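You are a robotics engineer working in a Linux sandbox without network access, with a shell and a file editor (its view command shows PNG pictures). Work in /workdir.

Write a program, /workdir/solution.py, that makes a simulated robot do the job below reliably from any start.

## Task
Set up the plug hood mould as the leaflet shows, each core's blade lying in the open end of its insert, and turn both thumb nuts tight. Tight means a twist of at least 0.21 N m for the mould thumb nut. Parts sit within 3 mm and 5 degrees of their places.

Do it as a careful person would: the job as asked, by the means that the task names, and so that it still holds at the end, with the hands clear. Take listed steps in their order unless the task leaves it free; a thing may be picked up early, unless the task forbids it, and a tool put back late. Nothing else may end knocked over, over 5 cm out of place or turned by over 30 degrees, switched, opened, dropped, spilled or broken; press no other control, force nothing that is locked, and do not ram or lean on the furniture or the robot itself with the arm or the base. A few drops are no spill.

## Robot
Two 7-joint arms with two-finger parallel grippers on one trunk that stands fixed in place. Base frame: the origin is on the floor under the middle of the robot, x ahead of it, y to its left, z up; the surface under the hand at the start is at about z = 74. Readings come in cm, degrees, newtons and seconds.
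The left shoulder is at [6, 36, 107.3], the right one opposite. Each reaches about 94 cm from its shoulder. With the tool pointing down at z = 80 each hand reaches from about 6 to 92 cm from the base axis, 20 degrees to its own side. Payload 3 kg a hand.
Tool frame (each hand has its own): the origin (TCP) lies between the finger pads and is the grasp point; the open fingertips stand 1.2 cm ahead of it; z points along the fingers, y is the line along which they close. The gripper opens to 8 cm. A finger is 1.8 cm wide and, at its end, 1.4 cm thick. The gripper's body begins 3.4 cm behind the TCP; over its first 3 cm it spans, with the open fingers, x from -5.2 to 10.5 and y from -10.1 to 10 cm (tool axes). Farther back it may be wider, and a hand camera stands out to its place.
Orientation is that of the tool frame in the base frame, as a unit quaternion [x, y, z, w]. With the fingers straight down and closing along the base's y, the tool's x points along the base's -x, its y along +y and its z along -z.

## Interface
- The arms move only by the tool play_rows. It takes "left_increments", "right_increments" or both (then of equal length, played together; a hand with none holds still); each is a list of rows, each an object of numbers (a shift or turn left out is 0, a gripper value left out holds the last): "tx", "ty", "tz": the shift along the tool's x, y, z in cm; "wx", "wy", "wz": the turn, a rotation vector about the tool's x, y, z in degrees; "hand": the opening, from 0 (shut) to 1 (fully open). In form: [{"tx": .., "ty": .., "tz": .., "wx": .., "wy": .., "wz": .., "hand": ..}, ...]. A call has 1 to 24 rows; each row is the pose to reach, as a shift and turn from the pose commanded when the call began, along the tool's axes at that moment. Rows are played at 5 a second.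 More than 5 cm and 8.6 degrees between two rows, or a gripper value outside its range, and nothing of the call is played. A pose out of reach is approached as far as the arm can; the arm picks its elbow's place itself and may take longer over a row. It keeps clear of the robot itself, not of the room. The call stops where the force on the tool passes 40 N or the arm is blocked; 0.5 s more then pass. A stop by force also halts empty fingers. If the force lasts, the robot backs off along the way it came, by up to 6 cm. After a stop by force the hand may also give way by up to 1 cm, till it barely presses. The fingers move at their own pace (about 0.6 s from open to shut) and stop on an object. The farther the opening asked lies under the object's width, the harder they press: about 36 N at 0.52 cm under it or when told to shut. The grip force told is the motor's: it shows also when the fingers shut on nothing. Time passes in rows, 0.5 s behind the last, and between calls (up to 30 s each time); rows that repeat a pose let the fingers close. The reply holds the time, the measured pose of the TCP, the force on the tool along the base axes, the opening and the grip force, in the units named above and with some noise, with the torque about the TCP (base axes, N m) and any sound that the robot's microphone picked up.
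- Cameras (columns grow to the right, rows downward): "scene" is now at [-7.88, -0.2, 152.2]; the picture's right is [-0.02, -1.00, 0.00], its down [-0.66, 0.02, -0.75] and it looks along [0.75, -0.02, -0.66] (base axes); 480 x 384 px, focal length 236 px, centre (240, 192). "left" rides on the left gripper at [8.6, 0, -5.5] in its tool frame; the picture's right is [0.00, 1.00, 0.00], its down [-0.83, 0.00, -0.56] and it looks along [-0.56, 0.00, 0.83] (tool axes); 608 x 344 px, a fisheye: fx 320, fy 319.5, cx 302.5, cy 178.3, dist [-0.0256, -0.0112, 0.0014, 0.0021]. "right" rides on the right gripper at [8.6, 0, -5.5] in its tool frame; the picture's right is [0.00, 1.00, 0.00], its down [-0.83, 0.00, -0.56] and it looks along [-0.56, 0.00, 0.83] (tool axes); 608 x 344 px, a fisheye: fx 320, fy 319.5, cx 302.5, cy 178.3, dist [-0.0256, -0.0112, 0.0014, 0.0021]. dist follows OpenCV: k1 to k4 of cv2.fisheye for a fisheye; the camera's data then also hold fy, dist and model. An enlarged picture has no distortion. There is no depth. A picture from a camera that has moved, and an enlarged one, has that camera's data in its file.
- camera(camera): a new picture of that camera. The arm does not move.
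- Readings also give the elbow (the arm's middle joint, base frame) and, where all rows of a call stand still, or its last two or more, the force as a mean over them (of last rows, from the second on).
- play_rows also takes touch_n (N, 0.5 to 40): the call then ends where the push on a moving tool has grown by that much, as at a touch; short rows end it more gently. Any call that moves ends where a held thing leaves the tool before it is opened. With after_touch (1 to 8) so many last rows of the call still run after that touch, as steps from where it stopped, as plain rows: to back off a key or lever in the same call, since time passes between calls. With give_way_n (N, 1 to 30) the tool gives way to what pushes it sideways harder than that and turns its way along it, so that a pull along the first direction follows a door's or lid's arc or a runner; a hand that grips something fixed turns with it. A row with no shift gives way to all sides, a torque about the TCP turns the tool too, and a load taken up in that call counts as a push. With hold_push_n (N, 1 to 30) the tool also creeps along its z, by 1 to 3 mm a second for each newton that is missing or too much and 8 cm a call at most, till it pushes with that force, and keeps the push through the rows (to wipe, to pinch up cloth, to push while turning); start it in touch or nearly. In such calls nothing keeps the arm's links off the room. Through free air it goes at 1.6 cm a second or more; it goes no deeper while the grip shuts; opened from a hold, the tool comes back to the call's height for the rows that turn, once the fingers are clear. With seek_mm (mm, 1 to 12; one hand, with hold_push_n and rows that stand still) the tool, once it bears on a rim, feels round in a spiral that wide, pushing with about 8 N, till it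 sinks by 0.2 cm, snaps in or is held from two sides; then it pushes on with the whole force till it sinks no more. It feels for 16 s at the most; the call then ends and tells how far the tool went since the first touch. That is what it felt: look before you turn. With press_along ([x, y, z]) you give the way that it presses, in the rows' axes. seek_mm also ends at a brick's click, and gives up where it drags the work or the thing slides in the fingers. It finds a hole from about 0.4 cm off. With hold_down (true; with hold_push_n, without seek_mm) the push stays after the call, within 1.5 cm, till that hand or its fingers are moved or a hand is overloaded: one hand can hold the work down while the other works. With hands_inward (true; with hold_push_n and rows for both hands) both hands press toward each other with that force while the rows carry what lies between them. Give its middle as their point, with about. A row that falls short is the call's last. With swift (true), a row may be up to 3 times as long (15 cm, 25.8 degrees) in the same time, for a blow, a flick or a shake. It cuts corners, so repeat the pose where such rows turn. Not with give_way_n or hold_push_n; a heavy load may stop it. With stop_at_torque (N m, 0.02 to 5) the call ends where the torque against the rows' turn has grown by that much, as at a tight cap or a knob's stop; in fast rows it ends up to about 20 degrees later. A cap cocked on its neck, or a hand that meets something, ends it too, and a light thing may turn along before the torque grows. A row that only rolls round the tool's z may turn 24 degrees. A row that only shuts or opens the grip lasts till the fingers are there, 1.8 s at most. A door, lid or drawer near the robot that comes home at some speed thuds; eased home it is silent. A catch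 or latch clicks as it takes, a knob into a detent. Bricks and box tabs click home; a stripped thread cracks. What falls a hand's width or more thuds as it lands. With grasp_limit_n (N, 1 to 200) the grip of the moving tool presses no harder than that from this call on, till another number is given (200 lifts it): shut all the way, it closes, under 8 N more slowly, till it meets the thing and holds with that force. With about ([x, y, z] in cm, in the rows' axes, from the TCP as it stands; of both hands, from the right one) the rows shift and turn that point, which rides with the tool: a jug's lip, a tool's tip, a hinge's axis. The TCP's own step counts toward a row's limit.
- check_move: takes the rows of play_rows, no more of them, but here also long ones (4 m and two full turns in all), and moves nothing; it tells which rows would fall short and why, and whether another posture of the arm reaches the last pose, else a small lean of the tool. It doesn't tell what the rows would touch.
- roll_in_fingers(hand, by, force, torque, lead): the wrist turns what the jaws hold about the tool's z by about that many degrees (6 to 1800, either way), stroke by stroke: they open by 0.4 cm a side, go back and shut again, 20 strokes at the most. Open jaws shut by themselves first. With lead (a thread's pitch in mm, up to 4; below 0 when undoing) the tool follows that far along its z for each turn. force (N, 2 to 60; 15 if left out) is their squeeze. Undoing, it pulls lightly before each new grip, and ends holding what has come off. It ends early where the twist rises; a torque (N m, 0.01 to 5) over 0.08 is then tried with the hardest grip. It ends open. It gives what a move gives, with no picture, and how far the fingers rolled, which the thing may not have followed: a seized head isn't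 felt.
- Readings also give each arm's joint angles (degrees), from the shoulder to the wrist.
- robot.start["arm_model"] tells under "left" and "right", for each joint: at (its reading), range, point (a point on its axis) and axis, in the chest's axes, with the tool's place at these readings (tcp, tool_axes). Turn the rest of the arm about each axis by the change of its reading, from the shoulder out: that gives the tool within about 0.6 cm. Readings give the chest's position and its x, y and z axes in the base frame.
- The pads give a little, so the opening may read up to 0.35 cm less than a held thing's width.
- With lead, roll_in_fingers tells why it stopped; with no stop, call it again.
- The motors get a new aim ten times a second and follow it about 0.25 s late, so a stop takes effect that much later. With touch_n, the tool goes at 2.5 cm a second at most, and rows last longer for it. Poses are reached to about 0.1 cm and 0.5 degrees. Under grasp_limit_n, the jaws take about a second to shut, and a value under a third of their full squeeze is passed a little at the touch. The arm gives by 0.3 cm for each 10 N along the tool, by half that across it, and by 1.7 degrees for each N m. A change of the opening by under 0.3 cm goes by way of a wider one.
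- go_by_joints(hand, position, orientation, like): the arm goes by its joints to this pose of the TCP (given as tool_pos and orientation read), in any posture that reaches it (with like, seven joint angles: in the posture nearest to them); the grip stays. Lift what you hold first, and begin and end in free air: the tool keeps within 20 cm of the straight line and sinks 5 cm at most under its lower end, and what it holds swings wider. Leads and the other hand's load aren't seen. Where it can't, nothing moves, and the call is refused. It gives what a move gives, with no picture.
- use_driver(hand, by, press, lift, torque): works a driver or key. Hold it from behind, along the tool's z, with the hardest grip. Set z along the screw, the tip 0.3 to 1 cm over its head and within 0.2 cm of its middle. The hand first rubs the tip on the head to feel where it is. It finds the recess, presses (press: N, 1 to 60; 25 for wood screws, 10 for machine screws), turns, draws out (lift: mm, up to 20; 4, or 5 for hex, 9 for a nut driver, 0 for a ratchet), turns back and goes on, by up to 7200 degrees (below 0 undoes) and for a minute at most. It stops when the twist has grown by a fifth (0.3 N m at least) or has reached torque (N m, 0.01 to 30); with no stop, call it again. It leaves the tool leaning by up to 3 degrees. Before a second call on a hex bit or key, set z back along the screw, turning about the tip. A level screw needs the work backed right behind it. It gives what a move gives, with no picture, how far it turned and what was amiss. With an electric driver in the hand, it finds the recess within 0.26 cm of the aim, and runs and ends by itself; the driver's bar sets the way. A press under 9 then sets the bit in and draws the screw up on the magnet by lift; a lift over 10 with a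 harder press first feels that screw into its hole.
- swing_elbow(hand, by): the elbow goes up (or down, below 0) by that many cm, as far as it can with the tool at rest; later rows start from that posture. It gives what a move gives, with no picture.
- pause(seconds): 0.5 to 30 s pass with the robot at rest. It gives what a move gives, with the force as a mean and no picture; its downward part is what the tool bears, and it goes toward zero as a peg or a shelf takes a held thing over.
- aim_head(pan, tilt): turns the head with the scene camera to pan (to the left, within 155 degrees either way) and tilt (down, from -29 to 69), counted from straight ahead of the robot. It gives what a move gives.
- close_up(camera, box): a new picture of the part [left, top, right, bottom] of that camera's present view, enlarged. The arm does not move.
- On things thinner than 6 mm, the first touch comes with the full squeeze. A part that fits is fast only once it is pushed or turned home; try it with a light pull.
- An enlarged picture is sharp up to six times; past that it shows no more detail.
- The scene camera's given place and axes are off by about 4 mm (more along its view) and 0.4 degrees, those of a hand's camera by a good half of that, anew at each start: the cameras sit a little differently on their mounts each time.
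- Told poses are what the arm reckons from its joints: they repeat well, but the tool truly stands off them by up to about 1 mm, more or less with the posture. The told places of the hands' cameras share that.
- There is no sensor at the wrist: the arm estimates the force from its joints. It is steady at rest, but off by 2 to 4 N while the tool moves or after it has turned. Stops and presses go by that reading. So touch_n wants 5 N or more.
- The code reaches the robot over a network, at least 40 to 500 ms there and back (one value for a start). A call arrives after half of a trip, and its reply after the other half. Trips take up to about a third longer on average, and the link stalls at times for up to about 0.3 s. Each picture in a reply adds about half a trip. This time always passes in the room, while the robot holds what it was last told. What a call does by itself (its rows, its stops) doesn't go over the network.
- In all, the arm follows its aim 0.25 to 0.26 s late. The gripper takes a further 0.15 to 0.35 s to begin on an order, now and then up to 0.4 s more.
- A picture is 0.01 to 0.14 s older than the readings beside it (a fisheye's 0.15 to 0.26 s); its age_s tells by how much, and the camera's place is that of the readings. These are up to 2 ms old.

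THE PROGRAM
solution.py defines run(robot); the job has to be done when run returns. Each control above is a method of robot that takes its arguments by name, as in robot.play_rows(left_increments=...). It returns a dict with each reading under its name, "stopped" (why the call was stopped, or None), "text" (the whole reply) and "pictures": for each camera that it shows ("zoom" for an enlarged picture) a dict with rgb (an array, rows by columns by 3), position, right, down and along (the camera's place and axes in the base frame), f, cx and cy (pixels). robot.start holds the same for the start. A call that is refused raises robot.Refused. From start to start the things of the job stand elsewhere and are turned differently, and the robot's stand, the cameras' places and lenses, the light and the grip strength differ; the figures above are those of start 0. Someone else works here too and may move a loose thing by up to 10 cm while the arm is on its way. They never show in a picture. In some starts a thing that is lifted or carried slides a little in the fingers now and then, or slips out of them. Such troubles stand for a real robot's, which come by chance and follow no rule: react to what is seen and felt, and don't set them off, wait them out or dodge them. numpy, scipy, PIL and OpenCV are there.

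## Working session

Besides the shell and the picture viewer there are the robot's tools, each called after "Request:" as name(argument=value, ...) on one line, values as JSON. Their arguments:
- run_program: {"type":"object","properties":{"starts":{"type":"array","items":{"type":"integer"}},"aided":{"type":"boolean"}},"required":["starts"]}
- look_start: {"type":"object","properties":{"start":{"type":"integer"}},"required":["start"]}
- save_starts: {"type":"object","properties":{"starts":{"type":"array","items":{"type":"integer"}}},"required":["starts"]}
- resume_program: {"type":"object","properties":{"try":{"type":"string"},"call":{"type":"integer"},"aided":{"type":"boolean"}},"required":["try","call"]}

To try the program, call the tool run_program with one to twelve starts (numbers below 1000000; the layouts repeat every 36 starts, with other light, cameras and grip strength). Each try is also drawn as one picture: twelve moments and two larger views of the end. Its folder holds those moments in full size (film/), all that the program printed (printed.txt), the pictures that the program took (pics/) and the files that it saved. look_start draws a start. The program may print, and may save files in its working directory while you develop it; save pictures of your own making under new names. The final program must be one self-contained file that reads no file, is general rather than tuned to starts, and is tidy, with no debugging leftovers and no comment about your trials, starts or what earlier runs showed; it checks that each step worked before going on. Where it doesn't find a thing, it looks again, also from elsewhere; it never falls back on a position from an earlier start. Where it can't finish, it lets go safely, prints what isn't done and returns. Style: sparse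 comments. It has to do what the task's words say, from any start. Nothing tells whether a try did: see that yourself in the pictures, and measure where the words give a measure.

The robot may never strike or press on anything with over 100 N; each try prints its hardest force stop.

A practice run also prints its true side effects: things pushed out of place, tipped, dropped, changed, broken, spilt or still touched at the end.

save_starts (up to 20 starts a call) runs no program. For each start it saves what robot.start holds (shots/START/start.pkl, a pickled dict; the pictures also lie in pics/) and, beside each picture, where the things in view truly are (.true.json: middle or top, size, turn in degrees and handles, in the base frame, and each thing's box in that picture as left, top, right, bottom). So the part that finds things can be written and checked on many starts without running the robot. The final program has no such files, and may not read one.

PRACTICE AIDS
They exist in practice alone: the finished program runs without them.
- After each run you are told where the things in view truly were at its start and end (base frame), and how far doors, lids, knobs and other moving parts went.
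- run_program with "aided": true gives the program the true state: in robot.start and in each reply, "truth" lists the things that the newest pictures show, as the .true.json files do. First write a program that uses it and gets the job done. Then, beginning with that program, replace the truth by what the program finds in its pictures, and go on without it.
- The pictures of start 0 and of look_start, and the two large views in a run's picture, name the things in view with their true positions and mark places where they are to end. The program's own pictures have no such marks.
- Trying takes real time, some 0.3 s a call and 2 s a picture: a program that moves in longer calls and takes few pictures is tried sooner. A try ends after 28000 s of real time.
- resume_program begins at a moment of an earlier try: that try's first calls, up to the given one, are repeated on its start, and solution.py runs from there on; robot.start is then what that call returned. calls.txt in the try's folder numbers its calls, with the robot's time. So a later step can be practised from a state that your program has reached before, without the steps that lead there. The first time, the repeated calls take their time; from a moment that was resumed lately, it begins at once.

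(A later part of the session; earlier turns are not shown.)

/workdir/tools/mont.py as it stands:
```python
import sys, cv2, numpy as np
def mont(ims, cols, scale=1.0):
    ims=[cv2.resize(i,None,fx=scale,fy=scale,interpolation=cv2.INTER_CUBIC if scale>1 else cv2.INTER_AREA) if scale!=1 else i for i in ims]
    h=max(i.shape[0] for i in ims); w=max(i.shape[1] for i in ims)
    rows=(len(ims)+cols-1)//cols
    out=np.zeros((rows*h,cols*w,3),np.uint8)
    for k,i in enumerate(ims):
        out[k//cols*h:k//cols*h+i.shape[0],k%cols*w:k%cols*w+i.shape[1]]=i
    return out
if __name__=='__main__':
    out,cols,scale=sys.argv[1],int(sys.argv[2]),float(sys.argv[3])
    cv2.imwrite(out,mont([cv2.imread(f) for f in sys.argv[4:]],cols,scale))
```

View /workdir/tmp/a.png

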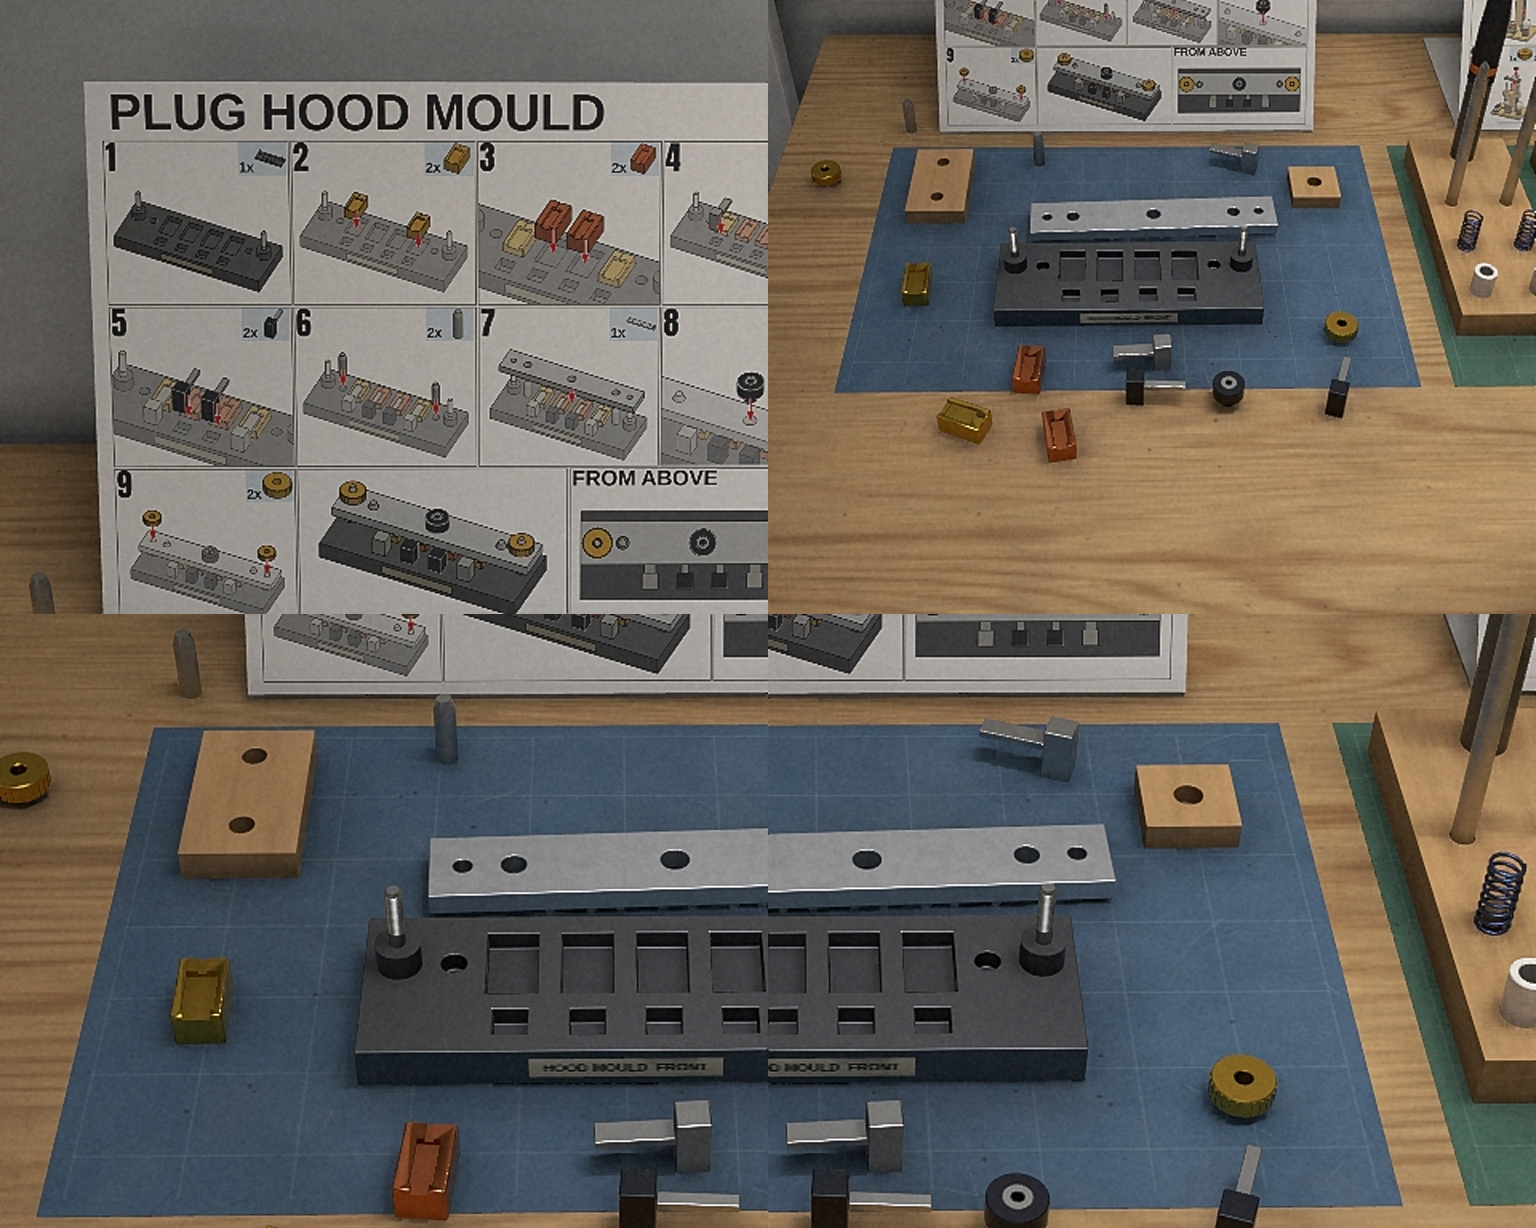

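```bash
cd /workdir; cat > tools/layouts.py <<'EOF'
import json,glob,pickle,numpy as np
def truth(s):
    T=[]
    for c in ('scene','right','left'):
        for t in json.load(open(f'/workdir/shots/{s}/pics/000_{c}.true.json'))['things']:
            if not any(t['name']==u['name'] and t['centre']==u['centre'] for u in T): T.append(t)
    return T
if __name__=='__main__':
  for s in list(range(38))+[72,73]:
    T=truth(s)
    d=pickle.load(open(f'shots/{s}/start.pkl','rb'))
    print(s,len(T),d['head pan, tilt'],d['left_tool_pos'],d['right_tool_pos'],d['chest position'],d['scene']['f'],d['left']['f'],d['right']['f'], [(t['centre'],t['yaw']) for t in T if 'bolster' in t['name'] or 'top plate' in t['name']])
  import collections
  A=collections.defaultdict(list)
  for s in range(36):
    for t in truth(s): A[t['name']].append(t['centre']+[t['yaw'],t['tilt']]+t['size'])
  for k,v in A.items():
    v=np.array(v); print(k,len(v),v.min(0),v.max(0))
EOF
python3 tools/layouts.py; python3 -c "import matplotlib; print(matplotlib.__version__)"; python3 -c "import torch"; python3 -c "import sklearn"; pip list 2>/dev/null; free -g; which gcc g++ cc
```

```text
               total        used        free      shared  buff/cache   available
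Mem:               3           0           3           0           0           3
Swap:              0           0           0Traceback (most recent call last):
  File "/workdir/tools/layouts.py", line 12, in <module>
    print(s,len(T),d['head pan, tilt'],d['left_tool_pos'],d['right_tool_pos'],d['chest position'],d['scene']['f'],d['left']['f'],d['right']['f'], [(t['centre'],t['yaw']) for t in T if 'bolster' in t['name'] or 'top plate' in t['name']])
                                                                                                  ~^^^^^^^^^
KeyError: 'scene'
Traceback (most recent call last):
  File "<string>", line 1, in <module>
    import matplotlib; print(matplotlib.__version__)
    ^^^^^^^^^^^^^^^^^
ModuleNotFoundError: No module named 'matplotlib'
Traceback (most recent call last):
  File "<string>", line 1, in <module>
    import torch
ModuleNotFoundError: No module named 'torch'
Traceback (most recent call last):
  File "<string>", line 1, in <module>
    import sklearn
ModuleNotFoundError: No module named 'sklearn'
which: no gcc in (/usr/local/sbin:/usr/local/bin:/usr/sbin:/usr/bin:/sbin:/bin)
which: no g++ in (/usr/local/sbin:/usr/local/bin:/usr/sbin:/usr/bin:/sbin:/bin)
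which: no cc in (/usr/local/sbin:/usr/local/bin:/usr/sbin:/usr/bin:/sbin:/bin)
```

```bash
cd /workdir; sed -i "s/d\['scene'\]/d['pictures']['scene']/; s/d\['left'\]/d['pictures']['left']/; s/d\['right'\]/d['pictures']['right']/" tools/layouts.py; python3 tools/layouts.py
```

```text
0 16 [-1.4, 41.0] [46.47, 29.64, 99.85] [54.44, -8.97, 100.24] [0.01, -0.01, 107.28] 236.0 320.0 320.0 [([77.5, -3.6, 74.8], -88.0), ([68.0, -1.0, 77.6], -90.0)]
1 16 [1.5, 46.6] [53.68, 34.44, 104.26] [54.99, -13.78, 103.72] [0.0, -0.01, 107.3] 180.0 320.0 320.0 [([76.3, -1.4, 74.8], -91.0), ([63.0, -1.0, 77.6], -90.0)]
2 16 [-12.1, 46.6] [51.43, 16.08, 104.98] [62.0, -27.42, 104.8] [-0.01, -0.02, 107.3] 180.7 320.0 320.0 [([74.3, -10.5, 74.8], -99.0)]
3 16 [4.5, 46.6] [59.71, 30.63, 101.64] [57.46, -21.61, 103.26] [-0.01, 0.0, 107.29] 186.1 320.0 320.0 [([81.1, 0.3, 74.8], -94.0)]
4 16 [0.2, 48.6] [60.01, 27.22, 108.92] [55.93, -21.91, 103.14] [0.01, -0.02, 107.3] 209.9 320.0 320.0 [([72.8, 1.4, 74.8], -86.0)]
5 16 [-9.4, 48.9] [58.72, 23.7, 103.98] [64.59, -21.54, 106.81] [0.0, 0.01, 107.28] 201.7 320.0 320.0 [([76.2, -10.7, 74.8], -94.0), ([63.0, -11.0, 77.6], -90.0)]
6 16 [-4.9, 47.6] [65.2, 19.19, 98.7] [47.49, -22.06, 108.15] [-0.0, 0.01, 107.3] 183.2 320.0 320.0 [([73.5, -13.2, 74.8], -88.0), ([63.0, -11.0, 77.6], -90.0)]
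7 16 [-3.0, 45.4] [51.64, 23.83, 99.26] [61.43, -31.95, 106.24] [0.0, -0.01, 107.29] 217.9 320.0 320.0 [([72.7, -7.7, 74.8], -93.0)]
8 16 [-2.8, 45.3] [59.79, 28.18, 98.36] [58.57, -12.45, 99.87] [0.01, 0.01, 107.29] 217.1 320.0 320.0 [([80.0, -6.0, 74.8], -90.0), ([68.0, -6.0, 77.6], -90.0)]
9 16 [0.9, 49.3] [62.62, 28.32, 101.5] [56.41, -13.99, 100.11] [-0.0, 0.01, 107.31] 219.2 320.0 320.0 [([46.2, -5.3, 74.8], 59.0), ([63.0, -6.0, 77.6], -90.0)]
10 16 [-8.2, 46.6] [51.35, 28.91, 100.6] [50.66, -20.75, 99.19] [-0.01, 0.0, 107.3] 182.1 320.0 320.0 [([72.7, -6.9, 74.8], -89.0), ([63.0, -6.0, 77.6], -90.0)]
11 16 [3.3, 48.6] [50.98, 29.67, 103.0] [56.37, -16.72, 98.36] [-0.01, 0.0, 107.29] 180.1 320.0 320.0 [([75.0, -1.0, 74.8], -90.0)]
12 16 [-14.0, 47.9] [63.5, 25.89, 98.7] [49.24, -22.51, 102.18] [-0.01, -0.0, 107.3] 200.3 320.0 320.0 [([72.2, -12.6, 74.8], -93.0), ([63.0, -11.0, 77.6], -90.0)]
13 16 [-7.8, 46.6] [50.76, 22.72, 108.75] [60.17, -22.16, 108.16] [0.0, -0.01, 107.29] 211.6 320.0 320.0 [([74.0, -11.2, 74.8], -91.0), ([63.0, -11.0, 77.6], -90.0)]
14 16 [-7.8, 47.9] [58.33, 25.94, 104.2] [51.92, -25.23, 100.28] [0.0, 0.01, 107.3] 182.5 320.0 320.0 [([76.4, -11.1, 74.8], -87.0), ([63.0, -11.0, 77.6], -90.0)]
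15 16 [2.2, 46.2] [55.1, 22.45, 104.72] [57.76, -21.26, 106.12] [0.01, -0.0, 107.3] 241.9 320.0 320.0 [([75.0, -1.0, 74.8], -90.0)]
16 16 [-0.7, 45.5] [58.06, 29.91, 98.92] [64.9, -20.75, 107.16] [-0.01, 0.0, 107.3] 221.3 320.0 320.0 [([79.8, -6.2, 74.8], -93.0)]
17 16 [-0.4, 47.1] [54.73, 26.32, 100.52] [48.74, -18.73, 104.27] [0.01, 0.01, 107.31] 188.3 320.0 320.0 [([74.9, 1.1, 74.8], 94.0)]
18 16 [-0.2, 48.8] [45.97, 24.04, 100.64] [60.75, -24.53, 107.41] [0.01, -0.0, 107.3] 206.7 320.0 320.0 [([73.0, -1.2, 74.8], -89.0)]
19 16 [-4.9, 45.7] [52.14, 16.87, 105.48] [48.02, -21.11, 105.84] [-0.03, -0.01, 107.3] 236.2 320.0 320.0 [([74.6, -9.6, 74.8], -88.0), ([63.0, -11.0, 77.6], -90.0)]
20 16 [-3.6, 47.0] [58.86, 25.79, 103.0] [59.13, -16.67, 106.39] [-0.0, 0.0, 107.31] 227.9 320.0 320.0 [([74.9, -3.5, 74.8], -93.0), ([63.0, -6.0, 77.6], -90.0)]
21 16 [-3.2, 47.3] [51.11, 27.6, 102.37] [62.03, -22.06, 104.54] [0.0, 0.0, 107.3] 205.0 320.0 320.0 [([75.0, -1.0, 74.8], -90.0)]
22 16 [-6.0, 48.7] [49.36, 27.27, 105.97] [65.99, -22.23, 106.93] [-0.01, 0.0, 107.29] 246.4 320.0 320.0 [([72.6, -9.8, 74.8], -94.0)]
23 16 [5.9, 46.2] [51.51, 27.31, 108.47] [59.27, -25.76, 105.99] [0.0, 0.0, 107.31] 219.9 320.0 320.0 [([75.3, -0.9, 74.8], -91.0)]
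24 16 [-1.0, 47.4] [44.99, 26.26, 104.48] [60.89, -28.79, 104.02] [0.0, -0.01, 107.29] 213.8 320.0 320.0 [([73.8, -0.7, 74.8], -95.0)]
25 16 [-4.6, 45.0] [48.48, 29.29, 105.41] [57.62, -23.77, 108.63] [-0.01, -0.0, 107.3] 223.5 320.0 320.0 [([74.5, -2.5, 74.8], -96.0)]
26 16 [-1.1, 47.5] [57.5, 33.92, 107.28] [62.88, -18.21, 101.1] [-0.01, -0.01, 107.31] 211.8 320.0 320.0 [([75.1, -1.2, 74.8], -93.0)]
27 16 [5.1, 47.5] [40.37, 34.88, 106.91] [54.05, -2.87, 105.47] [0.02, -0.01, 107.3] 218.3 320.0 320.0 [([51.0, 17.6, 74.8], 92.0), ([63.0, 9.0, 77.6], -90.0)]
28 16 [2.3, 48.2] [55.2, 37.64, 100.43] [61.06, -12.0, 104.75] [0.0, 0.01, 107.31] 222.4 320.0 320.0 [([77.9, 10.7, 74.8], -89.0)]
29 16 [-0.6, 46.6] [50.22, 26.22, 100.75] [63.7, -19.84, 104.49] [-0.01, -0.01, 107.29] 217.9 320.0 320.0 [([79.5, -1.8, 74.8], -90.0)]
30 16 [-5.5, 47.3] [48.12, 22.43, 108.77] [54.89, -12.46, 104.58] [-0.02, 0.01, 107.31] 198.5 320.0 320.0 [([71.7, -1.8, 74.8], -91.0), ([63.0, -1.0, 77.6], -90.0)]
31 16 [-3.8, 46.8] [51.66, 29.08, 102.48] [53.48, -20.85, 107.79] [0.01, 0.01, 107.31] 230.7 320.0 320.0 [([75.3, -1.0, 74.8], -88.0)]
32 16 [0.9, 48.1] [47.16, 27.13, 100.84] [48.11, -19.74, 101.95] [0.0, -0.01, 107.28] 228.3 320.0 320.0 [([75.0, -1.0, 74.8], -90.0)]
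33 16 [-9.8, 45.9] [47.98, 21.34, 105.35] [48.72, -21.82, 107.82] [-0.01, 0.0, 107.3] 242.0 320.0 320.0 [([58.1, -16.8, 74.8], 90.0)]
34 16 [-12.6, 50.1] [59.08, 21.46, 107.26] [47.4, -21.06, 103.69] [0.01, 0.0, 107.28] 246.6 320.0 320.0 [([72.1, -6.6, 74.8], -87.0)]
35 16 [-1.4, 46.4] [56.55, 28.01, 100.15] [60.0, -17.71, 100.12] [0.02, -0.01, 107.3] 204.4 320.0 320.0 [([83.2, -4.5, 74.8], 95.0), ([68.0, -6.0, 77.6], -90.0)]
36 16 [5.2, 49.2] [51.41, 35.3, 99.07] [55.56, -9.35, 98.55] [0.01, 0.0, 107.29] 241.1 320.0 320.0 [([77.5, -3.6, 74.8], -88.0), ([68.0, -1.0, 77.6], -90.0)]
37 16 [1.7, 46.5] [46.52, 29.19, 107.19] [56.1, -12.19, 103.74] [0.01, -0.01, 107.32] 212.5 320.0 320.0 [([76.3, -1.4, 74.8], -91.0), ([63.0, -1.0, 77.6], -90.0)]
72 16 [3.3, 45.0] [55.4, 40.89, 109.15] [65.1, -19.18, 103.63] [0.0, -0.01, 107.31] 193.2 320.0 320.0 [([77.5, -3.6, 74.8], -88.0)]
73 16 [1.5, 46.2] [47.51, 28.2, 106.26] [54.26, -12.37, 100.74] [0.0, 0.01, 107.28] 228.3 320.0 320.0 [([76.3, -1.4, 74.8], -91.0), ([63.0, -1.0, 77.6], -90.0)]
brass cavity insert 72 [  44.2    4.7   75.  -171.     0.     2.4    4.     2. ] [ 73.   36.8  75.  176.    0.    2.4   4.    2. ]
wide core pin 72 [  35.   -39.9   75.6 -177.     0.     1.6    5.2    3.2] [ 93.5  11.2  75.6 177.    0.    1.6   5.2   3.2]
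copper cavity insert 72 [  40.2   -7.4   75.  -156.     0.     2.4    4.     2. ] [ 74.9  36.1  75.  155.    0.    2.4   4.    2. ]
slim core pin 72 [  38.3  -43.1   75.6 -179.     0.     1.6    5.2    3.2] [ 88.5   5.2  75.6 177.    0.    1.6   5.2   3.2]
guide pin 72 [  42.6  -22.8   74.6 -179.     0.     1.2    1.2    4.2] [ 93.6  37.4  76.1 180.   90.    1.2   1.2   4.2]
mould top plate 36 [ 46.2 -16.8  74.8 -99.    0.   25.    4.4   1.6] [83.2 17.6 74.8 95.   0.  25.   4.4  1.6]
sprue bush 36 [  41.2  -37.9   75.2 -178.     0.     2.8    2.8    2.5] [ 86.7   6.8  75.4 179.   90.    2.8   2.8   2.5]
mould thumb nut 72 [  50.8  -37.2   74.8 -176.     0.     3.     3.     1.6] [ 90.3  31.3  74.8 180.    0.    3.    3.    1.6]
mould bolster 15 [ 63.  -11.   77.6 -90.    0.   25.    9.    7.2] [ 68.    9.   77.6 -90.    0.   25.    9.    7.2]
nylon spacer 21 [ 60.  -43.9  78.3 -90.    0.    2.1   2.1   2.6] [ 65.  -23.9  78.3 -90.    0.    2.1   2.1   2.6]
guide rod 18 [ 72.5 -43.9  84.2 -90.    0.    1.2   1.2  19.7] [ 77.5 -23.9  84.2 -90.    0.    1.2   1.2  19.7]
press iron 10 [ 80.  -46.7  87.8 -90.    0.    2.7   2.7  20.4] [ 85.  -36.7  87.8 -90.    0.    2.7   2.7  20.4]
return spring 6 [ 66.  -38.9  79.  -90.    0.    1.9   1.9   4. ] [ 71.  -33.9  79.  -90.    0.    1.9   1.9   4. ]
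guide pin block 2 [ 78.    8.7  74.9 -90.    0.    6.   10.    1.8] [ 78.    8.7  74.9 -90.    0.    6.   10.    1.8]
```

```bash
cd /workdir; python3 - <<'EOF'
import sys; sys.path.insert(0,'tools')
from layouts import *
for s in range(36):
    T=truth(s)
    print(s,' | '.join(f"{t['name'][:5]} {t['centre']} y{t['yaw']:.0f} t{t['tilt']} {t['foot_top_z'][0]}" for t in T if t['name'] in('guide pin','sprue bush')))
import cv2
ims=[]
col={'brass':(0,220,220),'coppe':(0,100,230),'wide ':(200,200,200),'slim ':(255,100,100),'guide':(0,255,0),'sprue':(255,0,255)}
for s in range(36):
    im=np.full((260,340,3),40,np.uint8)
    for t in truth(s):
        if t['name'] in('guide rod','press iron','return spring','nylon spacer'): c=(0,0,255)
        else: c=col.get(t['name'][:5],(255,255,255))
        if 'nut' in t['name']: c=(0,160,160)
        a=np.radians(t['yaw']); Rm=np.array([[np.cos(a),-np.sin(a)],[np.sin(a),np.cos(a)]])
        P=(np.array([[1,1],[1,-1],[-1,-1],[-1,1]])*np.array(t['size'][:2])/2)@Rm.T+t['centre'][:2]
        px=np.stack([(42-P[:,1])*3.7,(100-P[:,0])*3.7],1).astype(np.int32)
        if t['tilt']: cv2.fillPoly(im,[px],c)
        cv2.polylines(im,[px],True,c,1)
    cv2.putText(im,str(s),(3,15),0,0.5,(255,255,255)); im[0]=255; im[:,0]=255
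    ims.append(im)
from mont import mont
cv2.imwrite('tmp/a.png',mont(ims,6))
EOF
```

```text
0 guide [87.6, 8.6, 76.1] y-31 t0 74.0 | guide [93.6, 23.3, 76.1] y-84 t0 74.0 | sprue [54.7, -9.6, 75.2] y-174 t0 74.0
1 guide [50.3, -2.5, 76.1] y77 t0 74.0 | guide [70.6, 3.0, 76.1] y-107 t0 74.0 | sprue [66.3, -18.8, 75.2] y164 t0 74.0
2 guide [79.3, 15.4, 76.1] y105 t0 74.0 | guide [81.8, -7.7, 76.1] y152 t0 74.0 | sprue [67.8, -27.7, 75.2] y67 t0 74.0
3 guide [75.2, 14.7, 76.1] y-51 t0 74.0 | guide [75.4, 5.5, 76.1] y-9 t0 74.0 | sprue [70.4, -21.9, 75.2] y-101 t0 74.0
4 guide [74.2, 31.0, 76.1] y103 t0 74.0 | guide [55.1, 15.7, 76.1] y27 t0 74.0 | sprue [42.9, -12.0, 75.2] y-156 t0 74.0
5 guide [50.2, 3.1, 76.1] y-41 t0 74.0 | guide [65.4, 6.2, 76.1] y-47 t0 74.0 | sprue [47.5, -28.1, 75.2] y-124 t0 74.0
6 guide [68.7, 5.4, 76.1] y8 t0 74.0 | guide [61.7, 4.7, 76.1] y160 t0 74.0 | sprue [74.1, -37.9, 75.4] y179 t90 73.4
7 guide [79.8, -18.9, 76.1] y-39 t0 74.0 | guide [80.6, -12.2, 76.1] y-20 t0 74.0 | sprue [83.3, -25.5, 75.2] y-122 t0 74.0
8 guide [64.2, -22.8, 76.1] y-115 t0 74.0 | guide [86.1, 6.3, 76.1] y16 t0 74.0 | sprue [76.2, -28.8, 75.2] y-23 t0 74.0
9 guide [72.1, -2.7, 76.1] y34 t0 74.0 | guide [75.7, 21.0, 76.1] y176 t0 74.0 | sprue [82.9, -4.7, 75.2] y172 t0 74.0
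10 guide [53.5, -7.0, 76.1] y120 t0 74.0 | guide [52.9, 2.4, 76.1] y59 t0 74.0 | sprue [79.7, -31.6, 75.2] y32 t0 74.0
11 guide [82.6, 28.4, 76.1] y100 t0 74.0 | guide [70.3, 2.4, 76.1] y49 t0 74.0 | sprue [84.3, -14.7, 75.2] y7 t0 74.0
12 guide [48.5, -3.2, 76.1] y-166 t0 74.0 | guide [85.6, -13.1, 76.1] y-162 t0 74.0 | sprue [47.0, -25.0, 75.2] y102 t0 74.0
13 guide [50.0, -11.5, 76.1] y115 t0 74.0 | guide [81.3, -5.9, 76.1] y-11 t0 74.0 | sprue [51.2, -24.6, 75.2] y-178 t0 74.0
14 guide [81.9, -5.4, 76.1] y46 t0 74.0 | guide [66.0, 5.9, 76.1] y-166 t0 74.0 | sprue [72.1, -27.6, 75.2] y-46 t0 74.0
15 guide [63.9, 15.2, 76.1] y-70 t0 74.0 | guide [70.2, 7.4, 76.1] y-4 t0 74.0 | sprue [50.6, -17.0, 75.2] y148 t0 74.0
16 guide [58.3, -4.3, 76.1] y46 t0 74.0 | guide [57.5, 10.9, 76.1] y58 t0 74.0 | sprue [86.7, 6.4, 75.2] y-1 t0 74.0
17 guide [44.0, 4.6, 76.1] y69 t0 74.0 | guide [80.4, -0.5, 76.1] y-136 t0 74.0 | sprue [71.0, -25.3, 75.2] y12 t0 74.0
18 guide [80.1, -10.8, 76.1] y-115 t0 74.0 | guide [51.8, 7.3, 76.1] y-73 t0 74.0 | sprue [65.0, -26.2, 75.2] y-110 t0 74.0
19 guide [54.6, -7.0, 76.1] y-106 t0 74.0 | guide [79.6, -11.2, 76.1] y-90 t0 74.0 | sprue [83.3, -20.8, 75.2] y-49 t0 74.0
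20 guide [55.6, -3.3, 76.1] y-15 t0 74.0 | guide [42.9, 3.6, 76.1] y-56 t0 74.0 | sprue [47.7, -26.5, 75.2] y112 t0 74.0
21 guide [81.6, 25.3, 76.1] y-136 t0 74.0 | guide [70.2, -2.0, 76.1] y79 t0 74.0 | sprue [82.6, -13.2, 75.2] y144 t0 74.0
22 guide [51.5, -5.4, 76.1] y-80 t0 74.0 | guide [54.8, -12.4, 76.1] y-11 t0 74.0 | sprue [51.4, -17.4, 75.2] y137 t0 74.0
23 guide [70.3, -10.9, 76.1] y-159 t0 74.0 | guide [61.8, 15.2, 76.1] y100 t0 74.0 | sprue [48.5, 6.8, 75.2] y-94 t0 74.0
24 guide [83.4, 28.1, 76.1] y-155 t0 74.0 | guide [83.9, -2.9, 76.1] y31 t0 74.0 | sprue [51.7, -1.3, 75.2] y-41 t0 74.0
25 guide [72.6, 17.3, 76.1] y-179 t0 74.0 | guide [66.8, 19.5, 74.6] y112 t90 73.8 | sprue [69.1, -20.9, 75.2] y-79 t0 74.0
26 guide [53.3, 14.7, 76.1] y-18 t0 74.0 | guide [84.7, 3.6, 76.1] y10 t0 74.0 | sprue [53.8, -19.3, 75.2] y95 t0 74.0
27 guide [63.8, 24.1, 76.1] y-73 t0 74.0 | guide [74.9, 36.1, 76.1] y-109 t0 74.0 | sprue [80.8, -0.2, 75.2] y115 t0 74.0
28 guide [45.7, 32.3, 76.1] y18 t0 74.0 | guide [80.0, 37.4, 76.1] y159 t0 74.0 | sprue [86.5, -1.9, 75.2] y-167 t0 74.0
29 guide [77.9, 23.2, 74.6] y-163 t90 73.8 | guide [58.3, 25.5, 76.1] y-116 t0 74.0 | sprue [86.3, 3.8, 75.2] y-43 t0 74.0
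30 guide [79.4, 26.0, 76.1] y15 t0 74.0 | guide [79.2, -10.5, 76.1] y99 t0 74.0 | sprue [80.9, 2.6, 75.2] y0 t0 74.0
31 guide [78.8, 28.3, 76.1] y38 t0 74.0 | guide [42.6, 8.0, 76.1] y67 t0 74.0 | sprue [41.2, -8.9, 75.2] y-17 t0 74.0
32 guide [81.8, 26.3, 76.1] y-98 t0 74.0 | guide [70.1, 8.7, 76.1] y67 t0 74.0 | sprue [83.5, -5.8, 75.2] y-85 t0 74.0
33 guide [88.2, 21.7, 76.1] y56 t0 74.0 | guide [88.3, -9.4, 76.1] y149 t0 74.0 | sprue [80.8, -15.0, 75.2] y-113 t0 74.0
34 guide [55.0, -13.3, 76.1] y-112 t0 74.0 | guide [78.0, 1.2, 76.1] y-133 t0 74.0 | sprue [82.1, -11.7, 75.2] y126 t0 74.0
35 guide [54.4, -10.3, 76.1] y180 t0 74.0 | guide [60.0, 17.4, 76.1] y-102 t0 74.0 | sprue [84.0, -33.4, 75.2] y-4 t0 74.0
```

View /workdir/tmp/a.png

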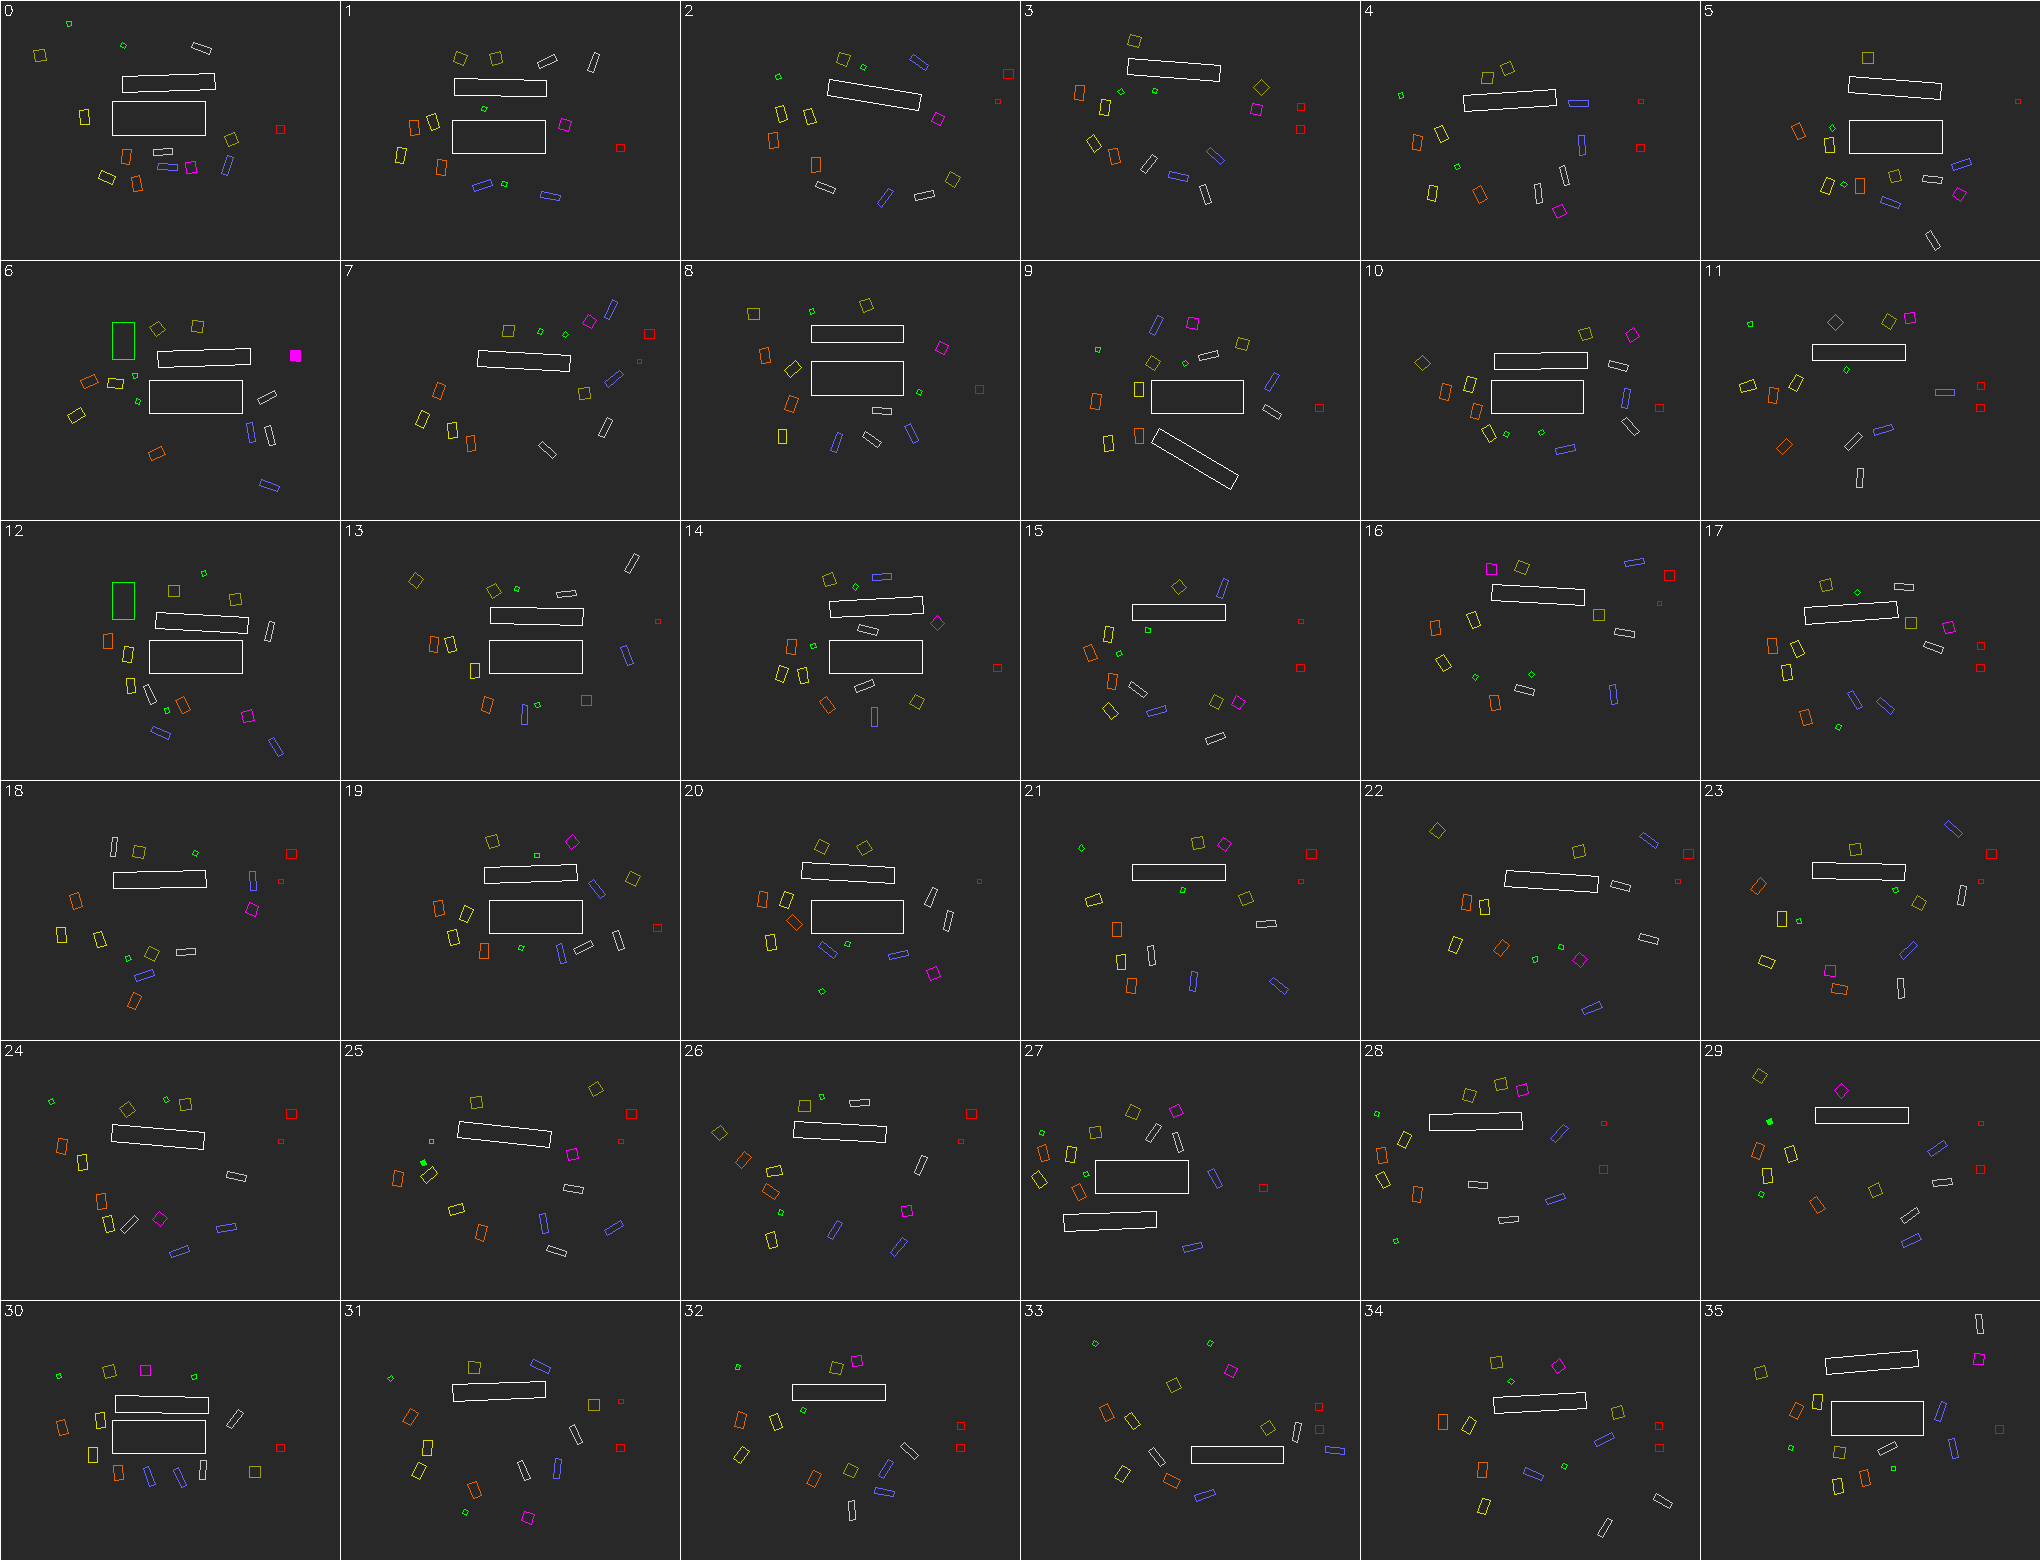

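```bash
cd /workdir; python3 - <<'EOF'
import sys,pickle,cv2; sys.path.insert(0,'tools')
from mont import mont
ims=[pickle.load(open(f'shots/{s}/start.pkl','rb'))['pictures']['right']['rgb'][:,:,::-1] for s in [1,2,3,4,5,6,7,9,12,13,17,22,25,27,29,33,35,36,37,72]]
cv2.imwrite('tmp/a.png',mont(ims,4,0.75))
EOF
```

```text
(no output)
```

View /workdir/tmp/a.png

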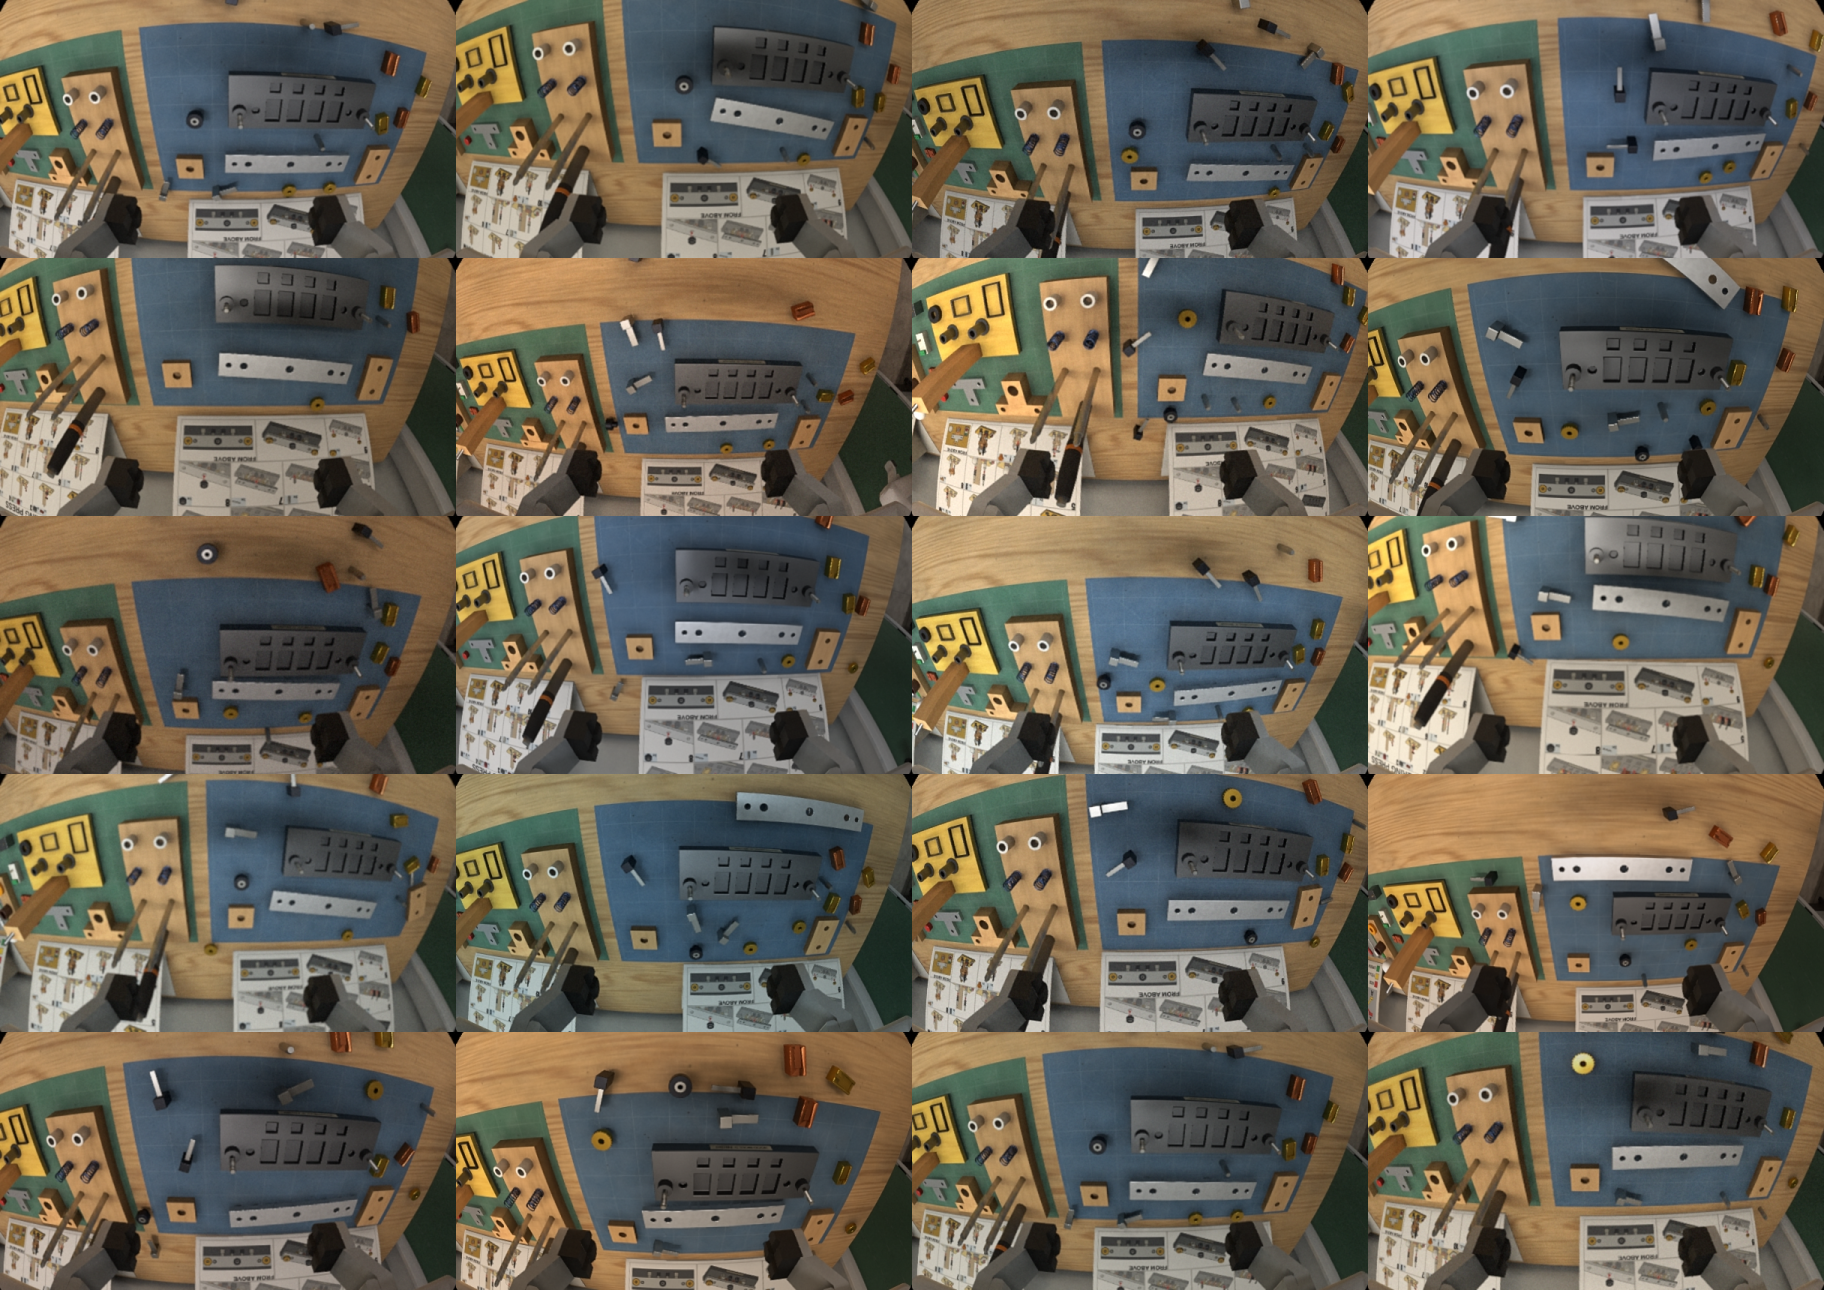

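```bash
cd /workdir; python3 - <<'EOF'
import pickle,numpy as np
np.set_printoptions(precision=4,suppress=True,linewidth=200)
for s in range(8):
    d=pickle.load(open(f'shots/{s}/start.pkl','rb'))
    for h in('left','right'):
        A=np.array(d['arm_model'][h]['tool_axes']); p=d['pictures'][h]
        print(s,h,A@(p['position']-d[h+'_tool_pos']),A@p['along'],A@p['right'],p['f'],p['fy'],p['cx'],p['cy'],p['dist'], d[h+'_joint angles'])
EOF
cat > solution.py <<'EOF'
import numpy as np, pickle, cv2
from scipy.spatial.transform import Rotation as R
DOWN=R.from_quat([0,1,0,0])
CAM=np.array([8.55,0,-5.5])
def proj(p,X):
    d=np.array(X)-p['position']; c=np.array([d@p['right'],d@p['down'],d@p['along']])
    r=np.hypot(c[0],c[1]); t=np.arctan2(r,c[2]); k=p['dist']
    td=t*(1+k[0]*t**2+k[1]*t**4+k[2]*t**6+k[3]*t**8)
    return np.array([p['cx']+p['f']*td*c[0]/r,p['cy']+p['fy']*td*c[1]/r])
def run(robot):
    out=[]
    robot.go_by_joints(hand='left',position=[40,45,105],orientation=[0,1,0,0])
    def look(name,X,yaw,tilt,dist,half,hand='right'):
        Rt=R.from_euler('z',yaw,degrees=True)*DOWN*R.from_euler('y',tilt,degrees=True)
        al=Rt.apply([-0.5618,0,0.8273])
        pos=np.array(X)-al*dist-Rt.apply(CAM)
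        try:
            r=robot.go_by_joints(hand=hand,position=pos.tolist(),orientation=Rt.as_quat().tolist())
        except robot.Refused as e:
            print('refused',name,yaw,tilt,e); return
        r=robot.pause(seconds=0.5)
        p=robot.camera(camera=hand)['pictures'][hand]
        u=proj(p,X); h=half/dist*320
        z=robot.close_up(camera=hand,box=[u[0]-h*608/344,u[1]-h,u[0]+h*608/344,u[1]+h])
        print(name,yaw,tilt,pos.round(1),r[hand+'_joint angles'],z['text'],z['pictures']['zoom']['rgb'].shape)
        out.append((name,yaw,tilt,{k:v for k,v in r.items() if k!='pictures'},p,z['pictures']['zoom']))
    B=[68,-1,76]
    look('bolster',B,0,34,28,8)
    for y in(7.5,-1,-9.5):
        look('bolster',[68,y,76],0,34,24,5)
        look('bolster',[68,y,77],0,0,20,4.5)
    look('bolster',B,60,0,24,8)
    look('bolster',B,-60,0,24,8)
    for name,X in (('brass',[52.1,13.1,75]),('copper',[57.6,7.9,75]),('wide',[58.8,-2.1,75.6]),('slim',[55.2,-19.5,75.6]),('bush',[54.7,-9.6,75.2]),('nut',[62.3,-20.6,74.8]),('pin',[87.6,8.6,76.1])):
        if name!='pin':
            look(name,X,0,34,24,3.2)
            look(name,X,90,0,20,3)
        look(name,X,0,0,20,3)
        look(name,X,0,-30,25,3)
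    look('plate',[77.5,-3.6,75.6],0,20,28,8)
    look('plate',[77.5,-13.6,75.6],0,20,24,3.5)
    look('leaflet',[100,2,85],0,-30,40,15)
    pickle.dump(out,open('views.pkl','wb'))
EOF
```

```text
0 left [ 8.5416 -0.0688 -5.3674] [-0.5621  0.0006  0.8271] [ 0.0003  1.     -0.0003] 320.0 319.5 302.5 178.3 [-0.0256 -0.0112  0.0014  0.0021] [4.1, -18.2, 4.9, 149.8, 2.1, 48.4, 7.3]
0 right [ 8.55   -0.0009 -5.53  ] [-0.5618  0.0005  0.8272] [ 0.0004  1.     -0.0002] 320.0 319.5 302.5 178.3 [-0.0256 -0.0112  0.0014  0.0021] [24.5, 5.6, 4.8, 122.2, -0.6, 52.2, 29.6]
1 left [ 8.5245  0.047  -5.367 ] [-0.5626  0.001   0.8267] [ 0.0015  1.     -0.0002] 320.0 319.5 302.5 178.3 [-0.0256 -0.0112  0.0014  0.0021] [0.8, -10.0, 1.0, 134.4, 0.2, 55.8, 1.8]
1 right [ 8.5767  0.0039 -5.5251] [-0.5625  0.0007  0.8268] [0.0015 1.     0.0002] 320.0 319.5 302.5 178.3 [-0.0256 -0.0112  0.0014  0.0021] [20.2, 0.3, 4.1, 123.4, 0.0, 56.3, 24.4]
2 left [ 8.4878  0.0155 -5.4034] [-0.5621 -0.0006  0.8271] [0.0005 1.     0.0012] 320.0 319.5 302.5 178.3 [-0.0256 -0.0112  0.0014  0.0021] [18.4, -7.4, 5.1, 130.4, 0.8, 57.0, 23.1]
2 right [ 8.5589 -0.0147 -5.5017] [-0.5617 -0.0008  0.8273] [0.0006 1.     0.0013] 320.0 319.5 302.5 178.3 [-0.0256 -0.0112  0.0014  0.0021] [5.3, 4.4, 3.4, 116.6, -0.3, 59.0, 8.8]
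3 left [ 8.6211 -0.048  -5.3583] [-0.5636  0.0001  0.8261] [0.001  1.     0.0003] 320.0 319.5 302.5 178.3 [-0.0256 -0.0112  0.0014  0.0021] [5.6, 2.2, 0.2, 124.4, 0.0, 53.5, 5.7]
3 right [ 8.58   -0.0331 -5.52  ] [-0.5635  0.0001  0.8261] [0.0008 1.     0.0005] 320.0 319.5 302.5 178.3 [-0.0256 -0.0112  0.0014  0.0021] [11.4, 0.1, 4.2, 124.4, 0.0, 55.5, 15.6]
4 left [ 8.4962  0.039  -5.3359] [-0.5625 -0.0009  0.8268] [-0.0006  1.      0.0006] 320.0 319.5 302.5 178.3 [-0.0256 -0.0112  0.0014  0.0021] [6.9, -0.8, 2.4, 116.8, -0.1, 64.0, 9.4]
4 right [ 8.5616  0.0246 -5.5274] [-0.5625 -0.0007  0.8268] [-0.0008  1.      0.0002] 320.0 319.5 302.5 178.3 [-0.0256 -0.0112  0.0014  0.0021] [11.1, -2.4, 4.6, 127.5, 0.2, 54.8, 15.5]
5 left [ 8.4895 -0.0088 -5.3208] [-0.5625 -0.0002  0.8269] [0.0001 1.     0.0004] 320.0 319.5 302.5 178.3 [-0.0256 -0.0112  0.0014  0.0021] [8.1, 0.8, 5.1, 122.4, -0.1, 56.8, 13.2]
5 right [ 8.5361  0.0112 -5.506 ] [-0.5625 -0.      0.8268] [0.0003 1.     0.0002] 320.0 319.5 302.5 178.3 [-0.0256 -0.0112  0.0014  0.0021] [9.4, 9.7, 4.7, 106.6, -0.9, 63.7, 14.4]
6 left [ 8.4832 -0.0288 -5.3749] [-0.562   0.0007  0.8272] [-0.0004  1.     -0.0011] 320.0 319.5 302.5 178.3 [-0.0256 -0.0112  0.0014  0.0021] [11.3, 16.5, 4.9, 109.5, -1.8, 54.1, 17.0]
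6 right [ 8.5311 -0.012  -5.5183] [-0.5622  0.0007  0.827 ] [-0.0004  1.     -0.0012] 320.0 319.5 302.5 178.3 [-0.0256 -0.0112  0.0014  0.0021] [9.7, -19.6, 8.2, 137.8, 3.1, 61.7, 16.0]
7 left [ 8.4988  0.0671 -5.3517] [-0.5625  0.0003  0.8267] [0.0009 1.     0.0002] 320.0 319.5 302.5 178.3 [-0.0256 -0.0112  0.0014  0.0021] [10.1, -6.8, 4.8, 139.0, 0.8, 47.8, 14.5]
7 right [ 8.5995  0.048  -5.5209] [-0.5625  0.0006  0.8269] [ 0.0011  1.     -0.    ] 320.0 319.5 302.5 178.3 [-0.0256 -0.0112  0.0014  0.0021] [5.1, 1.8, -0.9, 117.6, 0.0, 60.6, 4.2]
```

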